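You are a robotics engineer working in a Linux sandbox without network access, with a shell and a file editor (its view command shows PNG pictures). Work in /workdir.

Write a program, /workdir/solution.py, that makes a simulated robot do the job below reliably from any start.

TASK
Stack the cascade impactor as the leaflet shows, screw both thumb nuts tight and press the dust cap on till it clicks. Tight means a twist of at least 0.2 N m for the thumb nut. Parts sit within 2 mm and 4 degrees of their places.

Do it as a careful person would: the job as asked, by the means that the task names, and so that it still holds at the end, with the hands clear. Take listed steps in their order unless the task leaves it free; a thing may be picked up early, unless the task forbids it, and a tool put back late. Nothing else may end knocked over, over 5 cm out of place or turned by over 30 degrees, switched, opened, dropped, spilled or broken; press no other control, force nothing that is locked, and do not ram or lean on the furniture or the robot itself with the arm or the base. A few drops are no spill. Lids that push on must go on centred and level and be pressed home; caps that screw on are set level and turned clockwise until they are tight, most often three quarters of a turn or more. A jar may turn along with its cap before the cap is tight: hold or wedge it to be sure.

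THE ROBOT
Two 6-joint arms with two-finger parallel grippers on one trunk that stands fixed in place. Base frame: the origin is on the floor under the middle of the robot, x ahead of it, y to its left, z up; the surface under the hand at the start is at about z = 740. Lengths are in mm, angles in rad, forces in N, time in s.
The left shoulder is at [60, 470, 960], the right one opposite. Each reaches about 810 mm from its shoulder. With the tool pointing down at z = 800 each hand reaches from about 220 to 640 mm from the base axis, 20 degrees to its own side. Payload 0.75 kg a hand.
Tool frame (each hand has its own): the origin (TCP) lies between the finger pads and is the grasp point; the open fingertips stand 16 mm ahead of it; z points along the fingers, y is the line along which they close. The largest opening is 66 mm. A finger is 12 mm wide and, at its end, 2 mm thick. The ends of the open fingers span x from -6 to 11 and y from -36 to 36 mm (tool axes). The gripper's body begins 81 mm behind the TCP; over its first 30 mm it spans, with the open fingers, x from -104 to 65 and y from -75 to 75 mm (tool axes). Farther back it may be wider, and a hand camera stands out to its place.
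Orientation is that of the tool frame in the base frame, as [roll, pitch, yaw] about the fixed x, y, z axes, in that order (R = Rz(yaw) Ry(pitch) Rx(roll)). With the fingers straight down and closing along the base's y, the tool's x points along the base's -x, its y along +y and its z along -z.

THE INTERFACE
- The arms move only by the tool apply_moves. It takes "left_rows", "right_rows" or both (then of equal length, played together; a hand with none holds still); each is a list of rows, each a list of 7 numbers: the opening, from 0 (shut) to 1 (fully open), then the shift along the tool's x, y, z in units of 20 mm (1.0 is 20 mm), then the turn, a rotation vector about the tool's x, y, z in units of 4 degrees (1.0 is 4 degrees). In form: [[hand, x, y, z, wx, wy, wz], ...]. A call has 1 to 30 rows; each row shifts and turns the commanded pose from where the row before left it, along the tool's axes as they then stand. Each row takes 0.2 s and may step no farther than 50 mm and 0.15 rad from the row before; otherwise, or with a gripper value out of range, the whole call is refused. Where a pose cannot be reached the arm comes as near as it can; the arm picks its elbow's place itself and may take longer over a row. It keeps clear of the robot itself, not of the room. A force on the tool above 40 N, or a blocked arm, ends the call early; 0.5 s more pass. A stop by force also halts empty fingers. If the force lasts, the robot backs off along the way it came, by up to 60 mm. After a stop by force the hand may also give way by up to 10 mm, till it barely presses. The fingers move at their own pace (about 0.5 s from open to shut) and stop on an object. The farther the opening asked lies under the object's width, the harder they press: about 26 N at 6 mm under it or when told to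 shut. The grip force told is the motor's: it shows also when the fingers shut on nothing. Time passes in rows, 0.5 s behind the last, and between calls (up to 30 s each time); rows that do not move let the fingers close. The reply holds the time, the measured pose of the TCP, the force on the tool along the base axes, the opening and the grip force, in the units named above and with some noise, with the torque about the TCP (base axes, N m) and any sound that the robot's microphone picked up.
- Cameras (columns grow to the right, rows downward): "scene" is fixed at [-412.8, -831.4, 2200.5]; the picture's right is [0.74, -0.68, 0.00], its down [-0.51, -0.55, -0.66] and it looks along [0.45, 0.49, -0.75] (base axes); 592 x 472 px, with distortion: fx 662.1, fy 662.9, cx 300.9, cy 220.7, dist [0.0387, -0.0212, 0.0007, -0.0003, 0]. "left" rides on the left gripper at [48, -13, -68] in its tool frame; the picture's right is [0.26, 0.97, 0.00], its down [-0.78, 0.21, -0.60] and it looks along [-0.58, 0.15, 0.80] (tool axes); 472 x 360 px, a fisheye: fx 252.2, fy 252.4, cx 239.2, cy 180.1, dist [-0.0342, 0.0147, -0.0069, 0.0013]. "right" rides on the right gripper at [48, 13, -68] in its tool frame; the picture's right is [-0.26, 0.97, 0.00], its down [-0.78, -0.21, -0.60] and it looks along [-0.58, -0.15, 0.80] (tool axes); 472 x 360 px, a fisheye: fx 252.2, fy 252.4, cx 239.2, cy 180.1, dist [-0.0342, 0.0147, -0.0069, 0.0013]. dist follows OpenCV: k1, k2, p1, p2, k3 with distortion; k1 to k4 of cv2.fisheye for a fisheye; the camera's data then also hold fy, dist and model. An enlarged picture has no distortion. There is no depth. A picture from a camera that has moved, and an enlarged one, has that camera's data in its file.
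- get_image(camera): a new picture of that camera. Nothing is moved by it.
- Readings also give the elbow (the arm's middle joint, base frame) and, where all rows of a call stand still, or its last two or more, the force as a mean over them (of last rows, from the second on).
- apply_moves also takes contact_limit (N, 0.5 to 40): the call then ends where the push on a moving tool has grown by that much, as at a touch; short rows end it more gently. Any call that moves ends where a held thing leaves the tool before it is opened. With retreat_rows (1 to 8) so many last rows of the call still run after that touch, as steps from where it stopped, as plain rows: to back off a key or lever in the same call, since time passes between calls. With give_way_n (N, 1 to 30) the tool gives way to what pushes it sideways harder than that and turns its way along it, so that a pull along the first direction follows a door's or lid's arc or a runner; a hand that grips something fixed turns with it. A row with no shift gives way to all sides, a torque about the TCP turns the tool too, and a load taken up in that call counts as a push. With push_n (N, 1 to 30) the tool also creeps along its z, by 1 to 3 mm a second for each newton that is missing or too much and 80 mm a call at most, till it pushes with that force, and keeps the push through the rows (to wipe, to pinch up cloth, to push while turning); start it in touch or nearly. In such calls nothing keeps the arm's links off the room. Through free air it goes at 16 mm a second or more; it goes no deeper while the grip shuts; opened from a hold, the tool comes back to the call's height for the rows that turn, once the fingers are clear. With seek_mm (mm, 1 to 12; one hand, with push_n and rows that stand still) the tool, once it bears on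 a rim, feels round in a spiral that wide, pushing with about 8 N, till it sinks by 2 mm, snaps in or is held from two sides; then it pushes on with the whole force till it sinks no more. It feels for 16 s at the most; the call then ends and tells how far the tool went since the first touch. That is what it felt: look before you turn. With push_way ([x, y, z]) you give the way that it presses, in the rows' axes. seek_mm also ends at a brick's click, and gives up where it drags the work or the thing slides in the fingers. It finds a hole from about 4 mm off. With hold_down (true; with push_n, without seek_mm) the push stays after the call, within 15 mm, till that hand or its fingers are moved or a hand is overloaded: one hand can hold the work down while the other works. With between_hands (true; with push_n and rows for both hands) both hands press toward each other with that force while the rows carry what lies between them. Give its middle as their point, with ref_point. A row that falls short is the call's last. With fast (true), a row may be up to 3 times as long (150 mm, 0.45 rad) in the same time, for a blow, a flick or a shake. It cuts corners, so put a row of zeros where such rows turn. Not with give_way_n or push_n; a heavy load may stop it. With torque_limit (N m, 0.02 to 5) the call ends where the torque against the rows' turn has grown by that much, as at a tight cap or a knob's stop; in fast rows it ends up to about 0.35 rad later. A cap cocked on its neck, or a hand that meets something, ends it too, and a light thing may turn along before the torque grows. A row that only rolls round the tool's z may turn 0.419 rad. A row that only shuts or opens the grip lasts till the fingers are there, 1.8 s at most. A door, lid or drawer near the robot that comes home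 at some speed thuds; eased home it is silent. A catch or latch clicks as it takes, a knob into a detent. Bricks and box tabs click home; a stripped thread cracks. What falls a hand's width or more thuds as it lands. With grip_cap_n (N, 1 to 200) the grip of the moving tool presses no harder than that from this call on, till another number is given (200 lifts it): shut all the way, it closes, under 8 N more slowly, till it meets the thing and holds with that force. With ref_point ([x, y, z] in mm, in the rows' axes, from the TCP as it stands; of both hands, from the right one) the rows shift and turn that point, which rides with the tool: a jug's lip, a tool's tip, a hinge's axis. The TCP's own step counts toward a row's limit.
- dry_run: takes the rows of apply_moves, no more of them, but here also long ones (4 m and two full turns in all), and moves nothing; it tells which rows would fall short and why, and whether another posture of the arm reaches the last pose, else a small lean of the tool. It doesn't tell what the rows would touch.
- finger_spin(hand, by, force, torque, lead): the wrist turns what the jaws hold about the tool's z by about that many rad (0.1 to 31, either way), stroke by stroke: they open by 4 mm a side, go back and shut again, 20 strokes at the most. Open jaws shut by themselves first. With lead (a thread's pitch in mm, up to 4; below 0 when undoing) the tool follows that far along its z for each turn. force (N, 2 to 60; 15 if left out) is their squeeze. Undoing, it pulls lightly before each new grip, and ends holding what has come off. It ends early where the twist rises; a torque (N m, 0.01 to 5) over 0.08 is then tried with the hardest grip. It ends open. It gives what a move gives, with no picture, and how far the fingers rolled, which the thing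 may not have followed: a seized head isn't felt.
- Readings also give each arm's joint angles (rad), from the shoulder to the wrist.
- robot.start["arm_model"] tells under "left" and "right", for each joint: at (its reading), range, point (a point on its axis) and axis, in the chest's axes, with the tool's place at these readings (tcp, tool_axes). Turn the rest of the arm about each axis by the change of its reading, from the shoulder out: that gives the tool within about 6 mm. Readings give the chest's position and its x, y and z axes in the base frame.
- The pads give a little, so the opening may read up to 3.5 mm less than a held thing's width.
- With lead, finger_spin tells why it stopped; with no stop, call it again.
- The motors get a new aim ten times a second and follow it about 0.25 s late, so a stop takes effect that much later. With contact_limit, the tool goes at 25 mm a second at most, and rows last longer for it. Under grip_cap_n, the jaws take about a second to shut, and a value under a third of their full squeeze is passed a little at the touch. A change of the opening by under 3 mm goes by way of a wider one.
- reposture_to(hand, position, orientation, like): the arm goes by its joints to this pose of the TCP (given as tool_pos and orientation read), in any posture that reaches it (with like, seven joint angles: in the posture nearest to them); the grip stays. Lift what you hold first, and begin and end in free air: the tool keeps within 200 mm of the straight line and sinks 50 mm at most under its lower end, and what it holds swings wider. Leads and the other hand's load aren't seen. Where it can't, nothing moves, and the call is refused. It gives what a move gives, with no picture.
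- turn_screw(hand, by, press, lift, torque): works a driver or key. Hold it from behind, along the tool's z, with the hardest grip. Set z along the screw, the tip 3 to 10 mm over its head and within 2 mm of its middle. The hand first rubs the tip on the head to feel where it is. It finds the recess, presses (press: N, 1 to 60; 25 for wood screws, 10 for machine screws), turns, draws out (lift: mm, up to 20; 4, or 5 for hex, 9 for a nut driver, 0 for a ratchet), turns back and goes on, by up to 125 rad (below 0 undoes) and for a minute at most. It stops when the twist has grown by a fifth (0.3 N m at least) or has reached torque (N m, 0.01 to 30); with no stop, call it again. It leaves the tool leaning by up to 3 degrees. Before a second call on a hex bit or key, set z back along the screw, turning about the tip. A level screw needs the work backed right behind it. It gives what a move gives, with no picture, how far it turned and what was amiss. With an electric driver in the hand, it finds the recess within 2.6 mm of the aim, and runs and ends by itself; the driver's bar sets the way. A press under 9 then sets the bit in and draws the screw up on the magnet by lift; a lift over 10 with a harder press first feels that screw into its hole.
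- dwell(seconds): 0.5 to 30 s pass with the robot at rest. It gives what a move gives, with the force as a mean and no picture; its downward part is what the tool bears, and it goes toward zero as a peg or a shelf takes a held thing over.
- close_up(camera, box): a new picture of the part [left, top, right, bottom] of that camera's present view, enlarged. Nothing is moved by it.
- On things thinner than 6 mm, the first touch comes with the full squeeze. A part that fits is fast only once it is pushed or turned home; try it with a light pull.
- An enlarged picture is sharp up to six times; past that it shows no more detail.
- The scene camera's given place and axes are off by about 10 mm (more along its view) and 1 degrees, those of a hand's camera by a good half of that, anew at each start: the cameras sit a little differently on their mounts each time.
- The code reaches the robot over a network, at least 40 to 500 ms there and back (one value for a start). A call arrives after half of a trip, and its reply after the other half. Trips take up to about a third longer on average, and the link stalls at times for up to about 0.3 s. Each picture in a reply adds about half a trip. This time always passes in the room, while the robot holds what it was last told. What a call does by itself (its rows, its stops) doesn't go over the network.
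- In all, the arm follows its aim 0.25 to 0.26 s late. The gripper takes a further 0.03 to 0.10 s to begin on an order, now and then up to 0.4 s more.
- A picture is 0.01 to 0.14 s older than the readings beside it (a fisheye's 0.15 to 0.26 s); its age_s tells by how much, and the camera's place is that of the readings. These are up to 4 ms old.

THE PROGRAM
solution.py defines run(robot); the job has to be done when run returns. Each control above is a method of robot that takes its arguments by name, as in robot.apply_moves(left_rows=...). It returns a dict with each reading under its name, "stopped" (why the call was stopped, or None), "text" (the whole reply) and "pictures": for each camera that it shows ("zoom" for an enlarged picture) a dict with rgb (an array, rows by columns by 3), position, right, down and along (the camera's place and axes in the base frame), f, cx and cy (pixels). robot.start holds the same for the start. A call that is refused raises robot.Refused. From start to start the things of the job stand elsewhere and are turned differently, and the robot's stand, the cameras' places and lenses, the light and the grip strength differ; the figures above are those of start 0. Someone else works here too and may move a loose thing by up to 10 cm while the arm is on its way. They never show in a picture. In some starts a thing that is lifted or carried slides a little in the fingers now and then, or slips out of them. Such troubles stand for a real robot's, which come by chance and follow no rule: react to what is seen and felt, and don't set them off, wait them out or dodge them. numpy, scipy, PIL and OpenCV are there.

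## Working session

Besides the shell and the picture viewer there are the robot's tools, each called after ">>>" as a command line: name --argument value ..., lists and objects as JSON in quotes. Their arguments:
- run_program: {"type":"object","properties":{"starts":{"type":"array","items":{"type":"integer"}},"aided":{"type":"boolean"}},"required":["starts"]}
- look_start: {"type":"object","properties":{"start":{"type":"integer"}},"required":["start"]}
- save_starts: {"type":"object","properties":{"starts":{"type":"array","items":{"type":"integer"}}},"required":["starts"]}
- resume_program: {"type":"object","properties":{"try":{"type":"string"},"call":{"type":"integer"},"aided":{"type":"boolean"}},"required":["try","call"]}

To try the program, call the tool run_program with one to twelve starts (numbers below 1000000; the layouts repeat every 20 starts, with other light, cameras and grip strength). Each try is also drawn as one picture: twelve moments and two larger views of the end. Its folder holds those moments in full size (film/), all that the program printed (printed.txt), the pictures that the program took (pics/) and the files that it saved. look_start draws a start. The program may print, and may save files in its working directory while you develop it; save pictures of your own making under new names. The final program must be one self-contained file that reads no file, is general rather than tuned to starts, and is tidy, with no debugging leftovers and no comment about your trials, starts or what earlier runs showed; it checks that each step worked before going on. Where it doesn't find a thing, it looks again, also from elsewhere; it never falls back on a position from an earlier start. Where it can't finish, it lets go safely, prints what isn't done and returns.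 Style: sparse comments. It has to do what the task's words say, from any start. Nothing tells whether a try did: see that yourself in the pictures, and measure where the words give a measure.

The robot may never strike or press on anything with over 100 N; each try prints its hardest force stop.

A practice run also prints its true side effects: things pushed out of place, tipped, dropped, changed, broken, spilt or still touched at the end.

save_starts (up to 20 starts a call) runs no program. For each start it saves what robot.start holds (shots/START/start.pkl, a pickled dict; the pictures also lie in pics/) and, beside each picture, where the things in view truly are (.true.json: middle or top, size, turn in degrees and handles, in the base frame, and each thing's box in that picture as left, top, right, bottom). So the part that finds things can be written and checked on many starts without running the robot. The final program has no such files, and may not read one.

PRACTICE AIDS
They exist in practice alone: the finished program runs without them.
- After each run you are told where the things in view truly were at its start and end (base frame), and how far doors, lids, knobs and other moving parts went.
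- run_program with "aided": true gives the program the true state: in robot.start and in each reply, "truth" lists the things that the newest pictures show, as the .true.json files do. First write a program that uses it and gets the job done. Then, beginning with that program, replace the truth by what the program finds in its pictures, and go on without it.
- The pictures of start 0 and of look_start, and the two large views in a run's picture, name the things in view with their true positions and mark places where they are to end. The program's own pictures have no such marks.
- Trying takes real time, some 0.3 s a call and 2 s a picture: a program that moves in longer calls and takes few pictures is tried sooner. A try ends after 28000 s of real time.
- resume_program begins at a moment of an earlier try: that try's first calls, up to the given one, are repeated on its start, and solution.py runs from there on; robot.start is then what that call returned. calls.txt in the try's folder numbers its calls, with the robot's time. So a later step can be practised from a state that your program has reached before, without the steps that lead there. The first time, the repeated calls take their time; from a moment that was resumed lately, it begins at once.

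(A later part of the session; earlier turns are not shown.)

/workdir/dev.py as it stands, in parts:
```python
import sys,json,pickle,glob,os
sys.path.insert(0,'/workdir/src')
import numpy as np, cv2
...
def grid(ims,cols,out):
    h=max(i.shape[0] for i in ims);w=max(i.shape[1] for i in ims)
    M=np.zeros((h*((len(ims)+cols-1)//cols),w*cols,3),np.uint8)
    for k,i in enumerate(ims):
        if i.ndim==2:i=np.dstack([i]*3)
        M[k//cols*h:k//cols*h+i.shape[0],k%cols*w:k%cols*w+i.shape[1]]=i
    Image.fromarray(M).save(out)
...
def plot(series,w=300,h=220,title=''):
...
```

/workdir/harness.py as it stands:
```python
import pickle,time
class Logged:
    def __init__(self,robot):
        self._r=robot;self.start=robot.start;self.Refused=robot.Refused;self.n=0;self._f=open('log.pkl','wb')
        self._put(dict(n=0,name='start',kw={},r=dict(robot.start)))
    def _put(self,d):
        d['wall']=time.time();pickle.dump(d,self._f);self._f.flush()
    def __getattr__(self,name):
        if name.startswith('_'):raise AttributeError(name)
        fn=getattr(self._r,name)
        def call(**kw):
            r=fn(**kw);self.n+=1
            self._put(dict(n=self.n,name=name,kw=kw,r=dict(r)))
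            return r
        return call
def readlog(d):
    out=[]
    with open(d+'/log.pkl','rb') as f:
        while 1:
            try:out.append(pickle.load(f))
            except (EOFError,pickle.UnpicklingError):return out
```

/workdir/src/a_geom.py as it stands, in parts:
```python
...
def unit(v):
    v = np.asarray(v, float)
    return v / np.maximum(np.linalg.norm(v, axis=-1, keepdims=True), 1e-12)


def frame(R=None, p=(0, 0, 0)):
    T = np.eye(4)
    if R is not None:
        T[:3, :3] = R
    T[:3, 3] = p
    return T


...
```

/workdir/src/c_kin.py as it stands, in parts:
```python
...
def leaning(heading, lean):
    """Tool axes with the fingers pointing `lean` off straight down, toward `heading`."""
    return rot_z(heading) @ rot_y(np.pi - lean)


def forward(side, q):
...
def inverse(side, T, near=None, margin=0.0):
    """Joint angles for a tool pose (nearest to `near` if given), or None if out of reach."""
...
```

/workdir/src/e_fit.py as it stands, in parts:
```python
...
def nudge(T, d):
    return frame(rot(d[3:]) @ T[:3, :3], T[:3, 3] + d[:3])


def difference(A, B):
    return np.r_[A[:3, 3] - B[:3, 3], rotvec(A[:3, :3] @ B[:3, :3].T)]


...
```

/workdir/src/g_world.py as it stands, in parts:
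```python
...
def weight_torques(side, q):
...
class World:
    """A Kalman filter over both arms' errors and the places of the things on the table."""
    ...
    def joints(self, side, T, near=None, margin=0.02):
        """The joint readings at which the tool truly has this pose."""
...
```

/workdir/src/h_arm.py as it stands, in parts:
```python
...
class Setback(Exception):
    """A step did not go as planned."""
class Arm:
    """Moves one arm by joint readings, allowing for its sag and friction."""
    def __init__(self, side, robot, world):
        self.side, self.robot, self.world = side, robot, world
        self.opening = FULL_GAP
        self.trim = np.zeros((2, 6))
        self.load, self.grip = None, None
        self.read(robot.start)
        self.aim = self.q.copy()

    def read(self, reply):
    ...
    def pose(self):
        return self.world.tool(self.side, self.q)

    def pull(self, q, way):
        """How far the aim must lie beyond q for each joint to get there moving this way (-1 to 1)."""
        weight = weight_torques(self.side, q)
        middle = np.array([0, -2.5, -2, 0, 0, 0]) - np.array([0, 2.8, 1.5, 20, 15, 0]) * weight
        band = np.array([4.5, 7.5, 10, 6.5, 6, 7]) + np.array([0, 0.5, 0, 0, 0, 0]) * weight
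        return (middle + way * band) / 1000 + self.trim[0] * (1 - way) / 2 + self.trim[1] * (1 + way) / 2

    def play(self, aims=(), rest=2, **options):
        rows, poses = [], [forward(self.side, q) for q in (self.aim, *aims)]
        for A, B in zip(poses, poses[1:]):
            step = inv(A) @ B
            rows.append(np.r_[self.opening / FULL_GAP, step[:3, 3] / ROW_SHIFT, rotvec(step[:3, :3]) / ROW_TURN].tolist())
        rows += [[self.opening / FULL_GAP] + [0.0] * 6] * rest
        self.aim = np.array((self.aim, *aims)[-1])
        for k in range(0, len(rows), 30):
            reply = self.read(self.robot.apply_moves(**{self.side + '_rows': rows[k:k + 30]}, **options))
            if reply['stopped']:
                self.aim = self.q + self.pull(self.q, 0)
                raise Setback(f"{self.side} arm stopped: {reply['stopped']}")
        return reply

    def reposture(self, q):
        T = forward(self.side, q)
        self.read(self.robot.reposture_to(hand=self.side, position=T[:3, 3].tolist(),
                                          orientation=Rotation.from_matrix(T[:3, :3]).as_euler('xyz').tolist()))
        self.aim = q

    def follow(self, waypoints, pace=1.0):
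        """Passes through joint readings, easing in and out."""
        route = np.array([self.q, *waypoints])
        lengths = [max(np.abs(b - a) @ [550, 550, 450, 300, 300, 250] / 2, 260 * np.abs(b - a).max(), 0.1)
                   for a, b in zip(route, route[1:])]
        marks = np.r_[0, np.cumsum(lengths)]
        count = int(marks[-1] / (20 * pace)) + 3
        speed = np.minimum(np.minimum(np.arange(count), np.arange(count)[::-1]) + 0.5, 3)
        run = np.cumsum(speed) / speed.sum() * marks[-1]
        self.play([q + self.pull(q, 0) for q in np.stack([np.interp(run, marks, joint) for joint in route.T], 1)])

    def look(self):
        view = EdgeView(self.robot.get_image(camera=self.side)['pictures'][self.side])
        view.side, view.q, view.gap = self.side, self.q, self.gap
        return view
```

```bash
cd /workdir && export OMP_NUM_THREADS=1
cat > tmp/gl.py <<'E'
import sys;sys.path.insert(0,'/workdir')
from dev import *
from h_arm import *
np.set_printoptions(precision=1)
A=[]
for s in range(20,30):
    G=pickle.load(open(f'runs/006_start{s}/glide.pkl','rb'))
    for side in SHOULDER:
        g=[x for x in G if x['side']==side]
        out=[]
        for j in range(6):
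            for sg in (1,-1):
                p=[(x['aim']-x['q'])[j]*1000 for x in g if sg*(x['q']-x['q0'])[j]>0.0012 and sg*(x['goal']-x['q0'])[j]>0]
                out.append(f'{np.mean(p):5.1f}/{np.std(p):3.1f}' if p else '    -    ')
        print(s,side[0],' '.join(out),weight_torques(side,g[0]['q'])[1:5])
G=pickle.load(open(f'runs/006_start21/glide.pkl','rb'))
for x in G[:14]:print(x['size'],(x['goal']-x['q0'])*1000,(x['q']-x['q0'])*1000,(x['aim']-x['q'])*1000)
E
python3 tmp/gl.py
```

```text
20 l   3.1/3.8   2.7/2.8  -3.9/1.1 -14.9/1.7  -1.8/1.1 -12.4/1.6  -2.1/19.4   8.0/27.3   3.1/4.1  -4.4/3.8  -6.6/31.8   4.5/11.5 [ 2.5  2.6 -0.  -0.3]
20 r   2.9/1.6  -0.9/1.3  -1.0/1.3 -18.3/1.7  -2.6/1.8 -14.6/1.6   5.7/4.2   0.6/2.4   2.4/2.3  -2.5/2.2   5.2/2.3  -0.7/3.9 [ 4.   2.9 -0.3 -0.1]
21 l   0.5/2.4  -3.1/2.1  -1.8/1.4 -19.3/1.3  -5.8/1.5 -19.1/3.9 190.3/11.8  69.4/28.4  -0.9/3.1  -1.3/1.1 -103.4/39.4 -195.9/12.9 [ 3.7  2.9  0.  -0.1]
21 r   1.4/1.6  -1.1/1.8  -3.8/1.6 -18.5/1.7   0.5/1.4 -10.7/1.9  -2.5/11.9  -0.0/6.4   0.8/3.8  -0.8/1.9   1.4/7.3   4.1/8.0 [ 3.5  2.6 -0.2 -0.2]
22 l   0.4/2.1  -2.4/2.3  -3.4/1.8 -16.9/2.2   0.3/2.5 -11.2/1.4   2.9/2.8  13.0/12.3   0.2/3.9  -2.0/2.4 -15.2/9.6   1.2/3.0 [ 3.4  3.1 -0.1  0.1]
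22 r   3.7/4.1  -2.2/1.2  -3.4/2.5 -19.8/2.0  -3.8/4.2 -13.6/1.6 -16.8/22.6 -959.6/283.3   1.1/1.6  -0.9/4.6 259.2/470.9  44.1/21.2 [3.7 2.9 0.  0.3]
23 l  -2.6/3.5  -1.3/0.0  -4.8/2.8 -21.8/1.2   0.5/1.8 -11.7/2.5  -2.5/4.0  -6.0/3.5  -2.4/2.8  -3.4/3.2   0.2/3.3   0.9/4.2 [ 3.6  2.8  0.2 -0.1]
23 r  -0.2/2.5  -4.8/3.8  -1.8/0.8 -14.7/2.7  -6.8/3.7 -13.6/1.5   0.5/8.8   1.6/5.6   2.1/2.3  -3.8/3.8  -9.6/11.4  -7.9/9.5 [ 3.   2.8  0.2 -0.1]
24 l   1.2/2.6   0.6/3.8  -1.7/1.0 -17.1/2.0  -3.9/2.2 -14.8/1.5   5.4/10.2   7.2/11.1   3.6/5.3  -3.5/2.2  -8.8/7.3  -5.3/11.9 [3.3 3.2 0.1 0.1]
24 r   1.5/2.9  -0.5/0.6  -6.5/2.0 -23.3/0.3   0.4/3.1 -12.0/1.5   0.4/5.1   0.2/2.7   3.9/1.9   0.0/3.8   2.4/4.6   3.6/6.2 [ 4.1  2.8 -0.2 -0.1]
25 l   2.8/2.4   1.4/3.0  -3.7/1.7 -14.2/1.5  -0.4/2.7 -14.1/2.7 -19.7/11.0   2.7/23.9  -1.3/3.9  -1.3/2.3  13.8/18.0  15.6/11.8 [ 2.1  3.2 -0.1  0.2]
25 r   0.1/1.5  -3.6/1.4  -3.6/1.4 -15.6/1.8  -0.6/1.8 -14.5/1.2  -1.1/33.3   0.5/0.5  -2.1/2.7  -4.2/2.4  -9.2/10.5   8.3/30.4 [ 2.6  3.  -0.   0.4]
26 l   2.2/1.6  -2.8/1.3  -5.0/1.2 -19.7/0.9  -0.2/2.3 -13.9/0.9  -1.4/1.1  -5.4/4.1   1.4/2.3  -5.2/2.1  -3.0/3.4   0.8/3.0 [ 3.7  3.   0.2 -0. ]
26 r   0.5/2.4  -1.8/2.6  -5.2/2.2 -16.5/1.6  -0.1/2.0  -9.2/1.8 -19.9/13.0  19.9/22.0   1.8/3.0  -3.3/3.7 -14.2/37.8  15.4/12.7 [ 2.9  2.7  0.  -0.3]
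27 l   2.2/2.0  -0.4/1.6  -2.4/1.6 -17.2/2.4  -3.9/2.1 -15.1/3.3   0.6/8.3  -4.3/4.7   5.5/2.2  -2.1/1.6  -3.9/8.2   2.1/5.4 [ 4.   2.9  0.2 -0. ]
27 r   1.1/2.3  -2.2/3.2  -2.7/2.0 -13.9/1.8   1.8/1.6 -11.9/2.8   0.3/6.7   7.3/3.5   2.5/5.2  -1.0/3.3  -2.2/3.9   2.8/2.7 [ 2.2  2.9 -0.3 -0.1]
28 l   1.2/1.5  -0.8/2.3  -2.2/1.3 -13.0/1.6   0.0/2.0 -14.7/1.0   5.9/12.9   1.5/8.6   1.8/2.9  -0.6/3.4  -6.7/5.9  -6.4/10.7 [2.3 3.  0.1 0. ]
28 r   2.6/1.9   0.9/2.1  -5.6/1.6 -19.1/2.1  -2.5/1.3 -12.0/1.6   4.6/23.5  22.9/21.8   2.4/3.7   0.7/2.0   0.3/6.7 -17.3/31.4 [ 2.7  2.8  0.  -0.1]
29 l   2.2/1.7  -1.5/1.9  -5.1/0.3 -23.3/1.6  -0.1/1.1 -12.5/2.5  -1.1/2.9  -5.3/4.1   2.9/2.7  -0.6/2.2  -0.7/3.6  -2.2/6.1 [ 4.1  3.   0.3 -0.1]
29 r   2.2/0.7  -2.4/1.5   2.8/0.0 -14.7/2.7  -2.7/1.4 -14.1/2.6 -15.4/26.0   3.0/4.1   1.8/3.2  -1.2/3.5  -8.1/1.1  10.4/21.4 [ 3.6  2.8  0.1 -0.1]
20 [  13.8  -50.7  -12.6  896.7  -32.7 -889.7] [  22.   -51.4   -8.7  724.   -35.8 -713.6] [  -3.7  -21.3  -20.2  178.5   -2.4 -183.1]
1 [ 2.9  2.3  4.   1.1 -0.5  0.5] [   8.2    0.8   11.8 -141.7   -4.7  158.7] [  -0.7   -2.    -4.   148.7   -0.2 -151.2]
0.5 [ 1.1  1.4  0.6 -0.4 -1.8  0.6] [  4.3   1.4   8.1 -74.6  -5.1  79.3] [  1.3  -3.4  -3.7  67.1  -0.3 -71.7]
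5 [-10.3  -8.8  17.6   1.3   2.2 -12.6] [ -14.1  -10.9   27.1 -190.8    9.6  176.7] [  -0.8  -19.6   -5.7  198.1    1.4 -196.3]
1 [-0.7  2.  -2.4  1.3 -1.3  0.9] [  -0.8    1.8   -1.6 -116.1   -0.5  132.9] [  -4.4   -2.9  -16.9  123.4   -2.9 -125. ]
2 [-1.  -1.2  0.3 -3.4  1.3 -3.4] [  0.   -2.7   9.6 -68.4  17.2  53.5] [ -5.5 -20.1  -5.5  58.   -5.3 -63.9]
0.5 [ 0.7  0.2  0.7  0.8 -0.6  0.9] [   0.4    1.1   10.7 -147.7    1.6  160.1] [   4.8   -3.9   -6.1  154.5   -3.3 -152.2]
20 [  13.4   13.7  -63.9  811.4   -0.9 -822.2] [  17.4   10.1  -55.3  614.9   -3.2 -620.4] [   0.5    0.2  -24.8  202.2   -2.3 -208.8]
1 [-2.1 -0.6 -1.4  1.   1.2  0.3] [ -4.2  -2.3  -3.1 -99.3   8.5 114.7] [  -2.3  -20.2  -14.5  106.1    1.3 -107.4]
0.5 [-0.9 -0.   0.1 -1.   0.7 -0.9] [  -2.6   -2.4   12.8 -126.4   15.1  115.8] [  -2.9  -19.6   -9.   118.1   -5.2 -123.7]
5 [ 15.1  -9.5   7.6 -15.3   6.    2.7] [ 14.6 -12.9  16.6 -95.8  15.7  85.7] [  5.  -18.3  -5.3  73.1   0.3 -76. ]
1 [ 2.4 -1.9 -1.2 -0.6 -1.5 -2.4] [  6.5  -5.9   0.3 -38.5  -0.1  25.4] [  0.4 -17.7 -17.7  30.5  -2.9 -34.8]
2 [-4.5  4.   2.9  2.7 -0.2 -1. ] [ -2.4   2.1  13.4 -66.8   6.   70.7] [ -6.6  -1.2  -6.7  75.1  -7.4 -78.7]
0.5 [ 0.4 -0.5 -1.4  0.3  0.3  0.4] [  3.9  -4.6  -0.1 -25.9   9.2  47.8] [  0.9 -17.3 -17.5  31.9   2.2 -40.4]
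```

```bash
cd /workdir && export OMP_NUM_THREADS=1 && cat > tmp/gl2.py <<'E'
import sys;sys.path.insert(0,'/workdir')
from dev import *
from h_arm import *
np.set_printoptions(precision=1)
print([(s,[round(pickle.load(open(f'runs/006_start{s}/glide.pkl','rb'))[k]['q'][4],2).item() for k in (0,14)]) for s in range(20,30)])
G=pickle.load(open(f'runs/006_start26/glide.pkl','rb'))
for x in G[:14]:print(x['size'],(x['goal']-x['q0'])*1000,(x['q']-x['q0'])*1000,(x['aim']-x['q'])*1000)
E
python3 tmp/gl2.py
```

```text
[(20, [0.14, 0.71]), (21, [0.07, 0.51]), (22, [0.27, 0.02]), (23, [0.52, 0.53]), (24, [0.34, 0.6]), (25, [0.27, 0.08]), (26, [0.5, 0.13]), (27, [0.56, 0.64]), (28, [0.32, 0.12]), (29, [0.63, 0.15])]
20 [-32.3 -29.4  73.9 -50.9 -44.7  35. ] [-33.5 -31.2  79.  -62.8 -45.6  45.5] [ -3.3 -20.5  -1.6   1.2  -4.6  -3.5]
1 [ 0.5 -0.2 -0.3  0.  -1.5 -2.7] [ 4.3 -2.3 -0.6 -4.1 -2.1  3.9] [  0.7 -20.1 -16.1   6.4  -4.8 -13.6]
0.5 [-0.6 -1.2  1.1 -0.1 -1.4  0.1] [-0.1 -0.5  3.3 -0.1  1.5 -0.2] [ -5.  -22.9   1.4 -10.8  -8.3   7.3]
5 [-14.8 -15.6  -1.2 -15.9  14.5 -12.1] [-15.  -18.8  -4.2 -22.6  19.4 -18.7] [ -4.3 -18.7 -13.5  -4.2   1.8  -0.4]
1 [ 1.1  1.   0.3 -3.5  1.  -0.5] [  1.9   3.7   1.3  -2.9   7.1 -13.3] [  3.7  -6.    2.5 -11.6   0.6   5.8]
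2 [-2.1  1.7  1.5 -2.7 -4.9 -2.1] [-4.3  1.9  4.2 -4.2 -1.8 -8.4] [-2.3 -3.6  0.7 -9.5 -8.3 -0.6]
0.5 [-0.1 -0.4 -1.3  1.  -1.2 -0.3] [-1.7 -3.5 -2.4 -0.7 -4.1 -0.2] [ -2.8 -18.9 -15.4   3.7  -2.3  -7.2]
20 [  52.8   86.9 -149.6  164.7   40.9  -84.6] [  55.4   85.6 -152.8  166.8   48.5  -88.6] [  1.9  -3.5 -13.5  -0.3  -1.8  -3. ]
1 [-0.8  0.6 -1.5 -1.5 -4.7  1.6] [ -1.    1.5  -6.  -10.2  -2.3  11.4] [ -4.3  -5.8 -12.2  -2.5  -8.7  -2.8]
0.5 [-0.4  0.8 -2.1  0.4  0.9 -0.7] [ -4.6  -0.2  -4.5   4.6   1.3 -10. ] [ -0.3  -3.9 -14.4  -2.5   5.4   2.4]
5 [  7.2 -10.1   4.4  -8.   -1.    6.8] [  7.9 -15.3  11.7 -11.5  -3.8  10.6] [  3.8 -18.9  -4.   -7.8  -3.5   3.2]
1 [-5.8  3.8 -2.3 -1.7  2.3  0.8] [ -6.9   3.4  -5.7 -10.1   6.9  10.2] [ -3.4  -4.4 -13.3  -2.9   1.2  -2.4]
2 [ 4.3  1.3 -7.4  0.5 -1.5  0.9] [  5.4   3.1 -10.4   0.4  -2.4  11.6] [  3.4  -6.7 -13.8   1.7  -5.3  -3.7]
0.5 [ 0.8 -1.9 -0.8  0.9 -1.   0.4] [ 5.7 -5.1 -2.6 -1.9 -2.9 16. ] [ -0.4 -20.9 -15.    4.4  -4.4  -8.6]
```

```bash
cd /workdir && cat > solution.py <<'E'
import sys;sys.path[:0]=['/workdir/src','/workdir']
from harness import *
from h_arm import *
def run(robot):
    robot=Logged(robot);W=World()
    arms={s:Arm(s,robot,W) for s in SHOULDER}
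    park={side:inverse(side,frame(leaning(-s*0.6,-0.2),(300,s*420,1010))) for side,s in(('left',1),('right',-1))}
    for a in arms.values():a.reposture(park[a.side])
    a=arms['right'];G=[]
    a.follow([inverse(a.side,frame(leaning(1.3,0.78),(450,-280,850)))])
    a.play(rest=5)
    for j in range(6):
        st=[1,1.5,1.5,1.5,1.5,1.5][j]/1000
        for sg in [1]*14+[-1]*28+[1]*14:
            a.play([a.aim+sg*st*np.eye(6)[j]],rest=0)
            G.append((j,a.aim.copy(),a.q.copy()))
    pickle.dump(G,open('ramp.pkl','wb'))
E
```

```text
(no output)
```

>>> run_program --starts '[30]' --aided true

```text
start 30: the program ran to its end; ended at 320 s after 341 calls; force stops 0; side effects: none; picture: runs/007_start30/film.png
truly, at the start (base frame, mm): impactor base middle [460.0, -80.0, 834.0], turned -90.0 degrees; filter holder middle [320.0, -382.0, 748.0], turned 110.0 degrees; collection plate middle [505.0, -200.0, 748.0], turned 161.0 degrees; jet stage middle [614.0, 262.0, 749.0], turned -31.0 degrees; collection plate middle [441.0, 154.0, 748.0], turned -95.0 degrees; jet stage middle [332.0, -223.0, 749.0], turned -9.0 degrees; collection plate middle [504.0, 64.0, 748.0], turned -144.0 degrees; jet stage middle [311.0, 193.0, 749.0], turned 169.0 degrees; collection plate middle [451.0, 255.0, 748.0], turned -118.0 degrees; jet stage middle [493.0, -348.0, 749.0], turned -115.0 degrees; inlet cone middle [569.0, 144.0, 767.0], turned 89.0 degrees; yoke bar middle [326.0, -1.0, 744.0], turned 133.0 degrees; thumb nut middle [360.0, -302.0, 747.0], turned 76.0 degrees; thumb nut middle [343.0, -125.0, 747.0], turned 70.0 degrees; dust cap middle [429.0, -409.0, 748.0], turned 132.0 degrees; leaflet middle [624.0, -133.0, 888.0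], turned -92.0 degrees
truly, at the end (base frame, mm): impactor base middle [460.0, -80.0, 834.0], turned -90.0 degrees; filter holder middle [320.0, -382.0, 748.0], turned 110.0 degrees; collection plate middle [505.0, -200.0, 748.0], turned 161.0 degrees; jet stage middle [614.0, 262.0, 749.0], turned -31.0 degrees; collection plate middle [441.0, 154.0, 748.0], turned -95.0 degrees; jet stage middle [332.0, -223.0, 749.0], turned -9.0 degrees; collection plate middle [504.0, 64.0, 748.0], turned -144.0 degrees; jet stage middle [311.0, 193.0, 749.0], turned 169.0 degrees; collection plate middle [451.0, 255.0, 748.0], turned -118.0 degrees; jet stage middle [493.0, -348.0, 749.0], turned -115.0 degrees; inlet cone middle [569.0, 144.0, 767.0], turned 89.0 degrees; yoke bar middle [326.0, -1.0, 744.0], turned 133.0 degrees; thumb nut middle [360.0, -302.0, 747.0], turned 76.0 degrees; thumb nut middle [343.0, -125.0, 747.0], turned 70.0 degrees; dust cap middle [429.0, -409.0, 748.0], turned 132.0 degrees; leaflet middle [624.0, -133.0, 888.0], turned -92.0 degrees
```

```bash
cd /workdir && export OMP_NUM_THREADS=1 && cat > tmp/gl3.py <<'E'
import sys;sys.path.insert(0,'/workdir')
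from dev import *
G=pickle.load(open(glob.glob('runs/*_start30/ramp.pkl')[0],'rb'))
J=np.array([g[0] for g in G]);A=np.array([g[1] for g in G])*1000;Q=np.array([g[2] for g in G])*1000
print(Q[0])
ims=[]
for j in range(6):
    m=J==j;a0=A[m][-1]
    ims.append(plot([((A[m]-a0)[:,j],(Q[m]-a0)[:,j])],400,300,f'q{j}'))
for j in range(6):
    m=J==j;a0=A[m][-1]
    ims.append(plot([(np.arange(m.sum()),(Q[m]-Q[m][0])[:,k]*(k!=j)) for k in range(6)],400,220,f'others q{j}'))
grid(ims,3,'tmp/a.png')
E
python3 tmp/gl3.py
```

```text
[  153.16   345.64  2068.07  1202.98   766.24 -2086.96]
```

View /workdir/tmp/a.png

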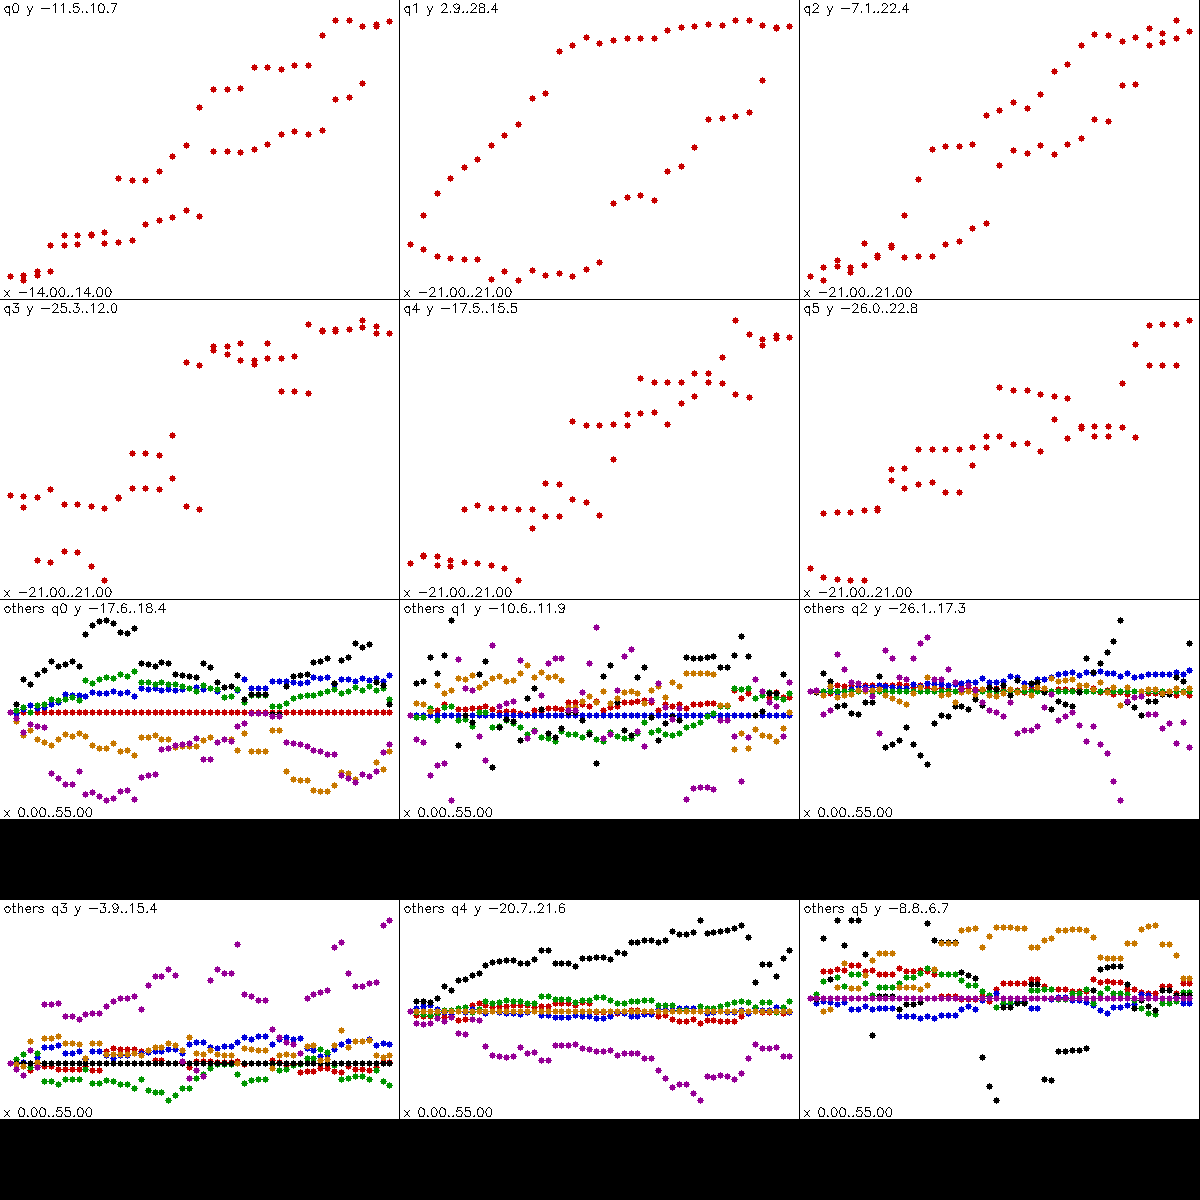

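```bash
cd /workdir && export OMP_NUM_THREADS=1 && cat > tmp/gl4.py <<'E'
import sys;sys.path.insert(0,'/workdir')
from dev import *
from h_arm import *
from harness import *
np.set_printoptions(precision=1)
G=pickle.load(open(glob.glob('runs/*_start30/ramp.pkl')[0],'rb'))
L=readlog('runs/007_start30')[-len(G):]
for k in list(range(0,16))+list(range(290,322)):
    j,a,q=G[k]
    d=difference(forward('right',q),forward('right',a))
    r=L[k]['r']
    print(j,' '.join(f'{x:5.1f}' for x in (q-a)*1000),'|',' '.join(f'{x:5.1f}' for x in d*[1,1,1,1e3,1e3,1e3]),'|',round(r['time_s']-L[k-1]['r']['time_s'],1),r['right_ft_force'],r['right_ft_torque'])
E
python3 tmp/gl4.py
```

```text
0  -1.6   4.3   0.8 -10.9   7.9   8.7 |  -2.6  -0.5  -2.4  -1.2  13.4   5.4 | -303.8 [-1.2, -0.2, 2.0] [0.02, 0.06, 0.11]
0  -2.5   4.1   1.1  -9.3   6.1   7.4 |  -2.1  -1.0  -2.4  -1.6  12.1   3.0 | 0.9 [0.8, 0.0, 1.2] [0.02, 0.07, 0.11]
0  -3.6   4.7   1.7  -4.5   3.3   4.5 |  -1.3  -1.5  -2.6  -1.0  10.5  -1.4 | 1.0 [0.0, 0.1, 1.6] [0.03, 0.06, 0.11]
0  -4.4   5.6   0.7  -5.5   4.3   6.2 |  -1.1  -1.7  -2.7  -0.6  11.8  -2.0 | 0.8 [1.9, 0.3, 0.8] [0.02, 0.07, 0.08]
0  -5.0   5.0   2.2  -3.4   2.5   5.8 |  -1.0  -2.1  -2.8  -0.6  11.8  -5.0 | 1.0 [0.9, -0.1, 1.9] [0.0, 0.02, 0.09]
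0  -5.1   5.2   2.4  -2.5   1.8   5.5 |  -0.9  -2.2  -2.9  -0.6  11.8  -6.0 | 0.9 [0.1, -0.6, 1.7] [0.04, 0.05, 0.1]
0  -5.8   5.9   3.3  -0.8   1.2  -3.5 |  -0.9  -2.5  -3.3  -1.9   7.1  -2.0 | 0.9 [-1.4, -0.2, 1.9] [-0.09, -0.06, -0.05]
0  -7.1   6.2   3.1  -1.8   2.5  -4.5 |  -0.9  -2.9  -3.4  -1.9   7.1  -1.0 | 0.9 [-0.6, -0.2, 2.2] [-0.06, -0.04, -0.04]
0  -7.8   7.8   3.3  -1.4   3.5  -5.8 |  -1.1  -3.1  -4.0  -1.6   8.4  -0.5 | 0.9 [-1.1, 0.0, 0.5] [-0.11, -0.04, 0.03]
0  -6.1   7.6   3.6  -0.9   3.0  -5.8 |  -1.4  -2.4  -4.0  -1.6   8.4   0.5 | 0.9 [-0.1, 0.0, 1.3] [0.0, 0.0, 0.04]
0  -7.0   7.6   3.1  -1.8   3.6  -3.3 |  -1.2  -2.7  -3.9  -1.2   9.8  -1.1 | 0.9 [0.9, -0.3, 1.7] [-0.07, 0.0, 0.05]
0  -6.7   7.3   7.0   4.5   3.0  -7.9 |  -2.0  -2.5  -4.3   1.0  10.6  -2.7 | 0.9 [1.2, 0.8, 1.3] [-0.01, 0.04, 0.09]
0  -2.9   8.2   6.5   6.3   1.2  -7.4 |  -2.2  -1.1  -4.5   1.0  10.6  -1.7 | 0.9 [1.5, -1.6, 1.6] [0.03, 0.04, 0.12]
0  -3.5   8.0   7.3   7.1   0.7  -8.1 |  -2.2  -1.4  -4.6   1.0  10.6  -2.7 | 0.9 [1.5, -0.6, 0.8] [0.03, 0.06, 0.05]
0  -2.7   8.0   7.8   7.5   0.7  -8.9 |  -2.5  -1.1  -4.7   1.0  10.6  -1.7 | 0.9 [1.0, 0.2, 0.5] [0.01, 0.0, 0.08]
0  -1.9   8.5   7.5   6.8   1.6  -8.6 |  -2.8  -0.7  -4.8   1.2  11.3   0.0 | 0.9 [-0.3, 0.2, 1.4] [0.02, 0.02, -0.05]
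5   1.0  10.9   6.8  -3.0  -3.3  -2.2 |  -3.5  -0.7  -6.8  -7.3  14.2   2.8 | 0.9 [-1.2, 1.0, -0.7] [-0.04, -0.04, -0.07]
5   1.0  10.9   6.8  -3.0  -3.3  -3.7 |  -3.5  -0.7  -6.8  -7.6  13.1   3.9 | 0.9 [0.3, 0.5, -0.1] [-0.03, -0.04, -0.05]
5   1.0  10.9   6.8  -3.0  -3.3  -5.2 |  -3.5  -0.7  -6.8  -7.9  12.1   4.9 | 0.9 [-0.3, -0.1, 0.2] [-0.03, -0.04, -0.06]
5   1.6  10.2   7.1  -4.1  -6.3   1.8 |  -3.3  -0.9  -6.9  -9.0  15.1  -0.5 | 0.9 [1.7, 0.6, -0.9] [0.08, 0.07, 0.05]
5   1.3  10.2   7.6  -3.7  -6.3   2.5 |  -3.4  -1.0  -7.0  -8.7  16.1  -1.5 | 0.9 [1.2, -0.6, -1.7] [0.06, 0.07, 0.08]
5   1.3  10.2   7.6  -3.7  -6.3   4.0 |  -3.4  -1.0  -7.0  -8.4  17.1  -2.6 | 0.9 [0.5, 1.2, -0.8] [0.05, 0.05, 0.05]
5   1.4  10.0   8.0  -3.5  -6.4   5.3 |  -3.5  -1.0  -7.0  -8.1  18.1  -3.7 | 0.9 [1.0, -0.1, -0.5] [0.06, 0.01, 0.06]
5   1.3  10.2   8.4   3.3  -6.0 -14.2 |  -3.1  -0.6  -6.6  -7.5   6.3   5.1 | 0.9 [0.2, 0.5, -0.1] [-0.06, -0.06, -0.04]
5   1.1  10.0   8.2   1.8  -4.7 -10.9 |  -3.3  -0.6  -6.5  -6.8   8.7   4.5 | 0.9 [0.0, 1.1, -0.5] [-0.08, -0.03, -0.07]
5  -0.9  10.3   7.9   1.7  -2.5  -9.2 |  -3.2  -1.1  -6.4  -5.1  10.8   2.8 | 0.9 [-1.1, 0.7, 0.4] [-0.05, -0.09, -0.09]
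5  -0.9  10.3   7.9   1.7  -2.5  -7.7 |  -3.2  -1.1  -6.4  -4.8  11.8   1.8 | 0.9 [0.5, 0.6, 0.1] [-0.03, -0.03, -0.04]
5  -0.9  10.3   7.9   1.7  -2.5  -6.2 |  -3.2  -1.1  -6.4  -4.5  12.9   0.7 | 0.9 [-0.3, -0.1, 1.2] [-0.07, -0.01, -0.05]
5  -1.1  10.8   7.4  -1.0  -1.4   0.7 |  -3.4  -1.2  -6.6  -4.2  17.7  -1.6 | 0.9 [-2.8, 0.0, -0.1] [-0.04, -0.05, -0.09]
5  -1.1  11.0   7.0  -1.2  -1.3   2.4 |  -3.3  -1.2  -6.6  -3.9  18.7  -2.7 | 0.9 [-0.5, -0.4, -0.2] [-0.05, -0.04, -0.01]
5  -1.1  10.8   6.9  -1.5  -1.2   4.3 |  -3.3  -1.2  -6.5  -3.6  19.7  -3.8 | 0.9 [0.6, 0.2, -0.4] [-0.05, -0.02, -0.04]
5  -0.9  11.6   6.4  -8.3  -2.8   6.5 |  -3.6  -1.7  -7.4  -8.7  20.1  -1.0 | 0.9 [-0.3, 0.1, -0.4] [-0.01, 0.0, -0.05]
5  -1.3  11.9   6.1 -10.8  -1.8   8.1 |  -3.8  -1.9  -7.6  -9.4  21.4  -0.1 | 0.9 [-2.8, -0.4, -0.3] [0.0, 0.0, -0.03]
5  -0.2  12.2   5.1 -11.9  -1.0  10.2 |  -3.9  -1.4  -7.5  -9.1  22.4   0.9 | 0.9 [-0.4, -0.5, 0.3] [-0.03, 0.02, 0.05]
5   0.3  11.2   5.4  -3.9  -1.1   0.3 |  -3.3  -0.7  -6.5  -5.7  15.8   2.4 | 0.9 [0.6, -0.8, 0.3] [-0.03, 0.02, 0.07]
5   0.3  11.2   5.4  -3.9  -1.1   1.8 |  -3.3  -0.7  -6.5  -5.4  16.8   1.3 | 0.9 [1.4, 0.4, 0.6] [-0.01, 0.06, 0.05]
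5   0.3  11.5   5.5  -3.6  -1.2   2.9 |  -3.3  -0.7  -6.6  -5.1  17.8   0.2 | 1.0 [1.2, -0.2, -0.4] [0.0, 0.0, 0.08]
5   0.3  11.5   5.5  -3.6  -1.2   4.4 |  -3.3  -0.7  -6.6  -4.8  18.8  -0.8 | 0.9 [-0.6, -0.2, 1.0] [0.02, 0.01, 0.07]
5   0.7  10.9   6.5  -2.0  -2.8   6.1 |  -3.3  -0.7  -6.6  -4.5  19.9  -3.9 | 0.9 [-0.1, 0.1, 0.1] [0.01, 0.01, 0.08]
5   0.7  10.9   6.5  -2.0  -2.8   7.6 |  -3.3  -0.7  -6.6  -4.2  20.9  -4.9 | 0.9 [0.4, -0.3, 0.2] [-0.03, 0.04, 0.03]
5   0.1  11.7   6.6 -10.1  -2.2   5.5 |  -4.1  -1.4  -7.6  -9.8  19.7   2.4 | 0.9 [-2.0, -0.5, -0.5] [-0.04, -0.08, -0.1]
5  -0.2  11.7   6.6 -10.2  -2.0   6.8 |  -4.1  -1.5  -7.6  -9.5  20.8   1.4 | 0.9 [-1.2, -0.2, -1.0] [-0.04, -0.04, -0.08]
5  -0.2  11.9   5.8  -7.7  -1.3   0.6 |  -3.7  -1.2  -7.2  -8.5  16.4   4.4 | 0.9 [1.6, 1.0, -0.4] [-0.03, -0.03, 0.02]
5  -0.2  11.9   5.8  -7.7  -1.3   2.1 |  -3.7  -1.2  -7.2  -8.2  17.5   3.3 | 0.9 [1.9, -0.3, 0.1] [-0.07, -0.01, 0.06]
5  -0.4  11.6   6.2  -7.7  -1.3   3.3 |  -3.8  -1.3  -7.2  -7.9  18.5   2.2 | 0.9 [0.5, 0.1, -0.9] [-0.04, -0.01, 0.08]
5  -0.4  11.6   6.2  -7.7  -1.3   4.8 |  -3.8  -1.3  -7.2  -7.6  19.5   1.2 | 0.9 [1.3, 0.5, -0.3] [-0.05, 0.0, 0.03]
5  -0.4  11.4   6.6  -7.5  -1.3   6.0 |  -3.9  -1.3  -7.2  -7.3  20.5   0.1 | 0.9 [0.9, 1.5, -0.3] [-0.03, -0.01, 0.04]
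5   0.6  11.1   5.4  -2.5  -1.9  -2.9 |  -3.1  -0.6  -6.4  -6.0  13.3   3.3 | 0.9 [0.9, -0.3, 0.2] [0.03, 0.02, 0.06]
```

```bash
cd /workdir && python3 - <<'E'
s=open('src/h_arm.py').read()
a=s.index('    def pull(');b=s.index('    def play(')
s=s[:a]+'''    def aim_for(self, q, way=0):
        """The aim at which the joints come to q, moving this way (-1 to 1) against their friction."""
        weight = weight_torques(self.side, q)
        sag = np.array([0, 1.75, 0, 0, 0, 0]) + np.array([0, 2.7, 2.6, 15, 15, 0]) * weight
        friction = np.array([2, 3.75, 2.8, 1, 1.8, 1]) + np.array([0, 1, 1, 0, 0, 0]) * weight
        return q + self.trim + (way * friction - sag) / 1000

'''+s[b:]
s=s.replace("self.trim = np.zeros((2, 6))","self.trim = np.zeros(6)")
s=s.replace("self.aim = self.q + self.pull(self.q, 0)","self.aim = self.aim_for(self.q)")
s=s.replace("q + self.pull(q, 0) for","self.aim_for(q) for")
s=s.replace('''    def look(self):''','''    def joints(self, T):
        q = self.world.joints(self.side, T, self.q, 0.0)
        if q is None:
            raise Setback(f'{self.side} arm cannot reach {np.round(T[:3, 3])}')
        return q

    def glide(self, T, step=5.0, **options):
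        """Goes slowly along a straight line to a pose."""
        here = self.pose
        change = difference(T, here)
        turn = np.linalg.norm(change[3:])
        count = int(max(np.linalg.norm(change[:3]) / step, turn / 0.05)) + 2
        route = [self.joints(nudge(here, change * t)) for t in np.sin(np.linspace(0, np.pi / 2, count + 1))]
        way = self.joints(nudge(here, change * np.repeat([1, turn > 0.02], 3))) - self.q
        way = np.clip(way / 0.0007, -1, 1)
        aims = [self.aim_for(q, way) for q in route[1:]]
        return self.play([self.aim_for(route[0], way / 2), *aims, aims[-1], self.aim_for(route[-1])], rest=0, **options)

    def settle(self, T, within=0.5, tries=5):
        """Corrects what friction has left of the way to a pose."""
        for _ in range(tries):
            miss = difference(T, self.pose)
            turn = np.linalg.norm(miss[3:])
            if np.linalg.norm(miss[:3] / within) < 1 and turn < 0.02:
                return True
            self.trim += 0.5 * (self.joints(nudge(self.pose, miss * np.repeat([1, 0.4], 3))) - self.q)
            self.glide(T)
        return False

    def look(self):''')
open('src/h_arm.py','w').write(s)
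E
cat > solution.py <<'E'
import sys;sys.path[:0]=['/workdir/src','/workdir']
from harness import *
from h_arm import *
def run(robot):
    robot=Logged(robot);W=World();rng=np.random.default_rng(int(robot.start['left_tool_pos'][0]*10))
    arms={s:Arm(s,robot,W) for s in SHOULDER}
    park={side:inverse(side,frame(leaning(-s*0.6,-0.2),(300,s*420,1010))) for side,s in(('left',1),('right',-1))}
    for a in arms.values():a.reposture(park[a.side])
    G=[]
    for a in arms.values():
        s=1 if a.side=='left' else -1
        for T0 in (frame(leaning(-s*1.3,0.78),(420,s*330,850)),frame(leaning(s*0.1,0.78),(400,s*150,1000)),frame(leaning(-s*0.7,0.2),(400,s*50,1000))):
          a.follow([inverse(a.side,T0)])
          for k in range(6):
            T=frame(T0[:3,:3],T0[:3,3]+15*unit(rng.normal(size=3))) if k%2==0 else frame(T0[:3,:3],T[:3,3]-[0,0,7])
            a.glide(T);E=[difference(a.pose,T)]
            for i in range(3):
                a.settle(T,0.3,1);E.append(difference(a.pose,T))
            a.play(rest=8);E.append(difference(a.pose,T))
            G.append(dict(side=a.side,k=k,E=np.array(E),trim=a.trim.copy(),q=a.q))
          a.follow([park[a.side]],1.5)
    pickle.dump(G,open('glide.pkl','wb'))
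E
cat > tmp/gl.py <<'E'
import sys;sys.path.insert(0,'/workdir')
from dev import *
np.set_printoptions(precision=1)
A=[]
for f in sorted(glob.glob(f'runs/{sys.argv[1]}_*/glide.pkl')):
    G=pickle.load(open(f,'rb'))
    for g in G:
        if len(A)<24:print(g['k'],' | '.join(' '.join(f'{x:4.1f}' for x in e[:3]) for e in g['E']),np.linalg.norm(g['E'][:,3:],axis=1)*1000,g['trim']*1000)
        A.append(g['E'])
A=np.array(A);np.set_printoptions(precision=2)
print(np.sqrt((A[0::2,:,:3]**2).mean(0)));print(np.sqrt((A[1::2,:,:3]**2).mean(0)),A[1::2,0,:3].mean(0))
E
```

```text
(no output)
```

>>> run_program --starts '[31,32]' --aided true

```text
start 31: the program ran to its end; ended at 418 s after 197 calls; force stops 0; side effects: none; picture: runs/008_start31/film.png
truly, at the start (base frame, mm): impactor base middle [393.0, -24.0, 834.0], turned -71.0 degrees; filter holder middle [420.0, -346.0, 748.0], turned 27.0 degrees; collection plate middle [461.0, -164.0, 748.0], turned 71.0 degrees; jet stage middle [281.0, 342.0, 749.0], turned 134.0 degrees; collection plate middle [314.0, 229.0, 748.0], turned 177.0 degrees; jet stage middle [302.0, -179.0, 749.0], turned -111.0 degrees; collection plate middle [275.0, 140.0, 748.0], turned 116.0 degrees; jet stage middle [580.0, 258.0, 749.0], turned 139.0 degrees; collection plate middle [371.0, 123.0, 748.0], turned 112.0 degrees; jet stage middle [521.0, -281.0, 749.0], turned -92.0 degrees; inlet cone middle [467.0, 134.0, 767.0], turned -87.0 degrees; yoke bar middle [263.0, 24.0, 744.0], turned 84.0 degrees; thumb nut middle [592.0, -300.0, 747.0], turned 115.0 degrees; thumb nut middle [425.0, -238.0, 747.0], turned 24.0 degrees; dust cap middle [257.0, -332.0, 748.0], turned 165.0 degrees; leaflet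 middle [583.0, -30.0, 888.0], turned -90.0 degrees
truly, at the end (base frame, mm): impactor base middle [393.0, -24.0, 834.0], turned -71.0 degrees; filter holder middle [420.0, -346.0, 748.0], turned 27.0 degrees; collection plate middle [461.0, -164.0, 748.0], turned 71.0 degrees; jet stage middle [281.0, 342.0, 749.0], turned 134.0 degrees; collection plate middle [314.0, 229.0, 748.0], turned 177.0 degrees; jet stage middle [302.0, -179.0, 749.0], turned -111.0 degrees; collection plate middle [275.0, 140.0, 748.0], turned 116.0 degrees; jet stage middle [580.0, 258.0, 749.0], turned 139.0 degrees; collection plate middle [371.0, 123.0, 748.0], turned 112.0 degrees; jet stage middle [521.0, -281.0, 749.0], turned -92.0 degrees; inlet cone middle [467.0, 134.0, 767.0], turned -87.0 degrees; yoke bar middle [263.0, 24.0, 744.0], turned 84.0 degrees; thumb nut middle [592.0, -300.0, 747.0], turned 115.0 degrees; thumb nut middle [425.0, -238.0, 747.0], turned 24.0 degrees; dust cap middle [257.0, -332.0, 748.0], turned 165.0 degrees; impinger head middle [322.0, 720.0, 803.0], turned -90.0 degrees

start 32: the program ran to its end; ended at 416 s after 200 calls; force stops 0; side effects: none; picture: runs/008_start32/film.png
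truly, at the start (base frame, mm): impactor base middle [423.0, -27.0, 834.0], turned 175.0 degrees; filter holder middle [288.0, -344.0, 748.0], turned 145.0 degrees; collection plate middle [441.0, -184.0, 748.0], turned -50.0 degrees; jet stage middle [476.0, 326.0, 749.0], turned 177.0 degrees; collection plate middle [415.0, 131.0, 748.0], turned -105.0 degrees; jet stage middle [311.0, 81.0, 749.0], turned -133.0 degrees; collection plate middle [393.0, 320.0, 748.0], turned -38.0 degrees; jet stage middle [367.0, 223.0, 749.0], turned -88.0 degrees; collection plate middle [302.0, 305.0, 748.0], turned -40.0 degrees; jet stage middle [427.0, -312.0, 749.0], turned 65.0 degrees; inlet cone middle [490.0, 130.0, 767.0], turned -90.0 degrees; yoke bar middle [304.0, -204.0, 744.0], turned -64.0 degrees; thumb nut middle [424.0, -423.0, 747.0], turned 11.0 degrees; thumb nut middle [536.0, -328.0, 747.0], turned 101.0 degrees; dust cap middle [285.0, -34.0, 748.0], turned 178.0 degrees; leaflet middle [583.0, -30.0, 888.0], turned -90.0 degrees
truly, at the end (base frame, mm): impactor base middle [423.0, -27.0, 834.0], turned 175.0 degrees; filter holder middle [288.0, -344.0, 748.0], turned 145.0 degrees; collection plate middle [441.0, -184.0, 748.0], turned -50.0 degrees; jet stage middle [476.0, 326.0, 749.0], turned 177.0 degrees; collection plate middle [415.0, 131.0, 748.0], turned -105.0 degrees; jet stage middle [311.0, 81.0, 749.0], turned -133.0 degrees; collection plate middle [393.0, 320.0, 748.0], turned -38.0 degrees; jet stage middle [367.0, 223.0, 749.0], turned -88.0 degrees; collection plate middle [302.0, 305.0, 748.0], turned -40.0 degrees; jet stage middle [427.0, -312.0, 749.0], turned 65.0 degrees; inlet cone middle [490.0, 130.0, 767.0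], turned -90.0 degrees; yoke bar middle [304.0, -204.0, 744.0], turned -64.0 degrees; thumb nut middle [424.0, -423.0, 747.0], turned 11.0 degrees; thumb nut middle [536.0, -328.0, 747.0], turned 101.0 degrees; dust cap middle [285.0, -34.0, 748.0], turned 178.0 degrees; impinger head middle [322.0, 720.0, 803.0], turned -90.0 degrees
```

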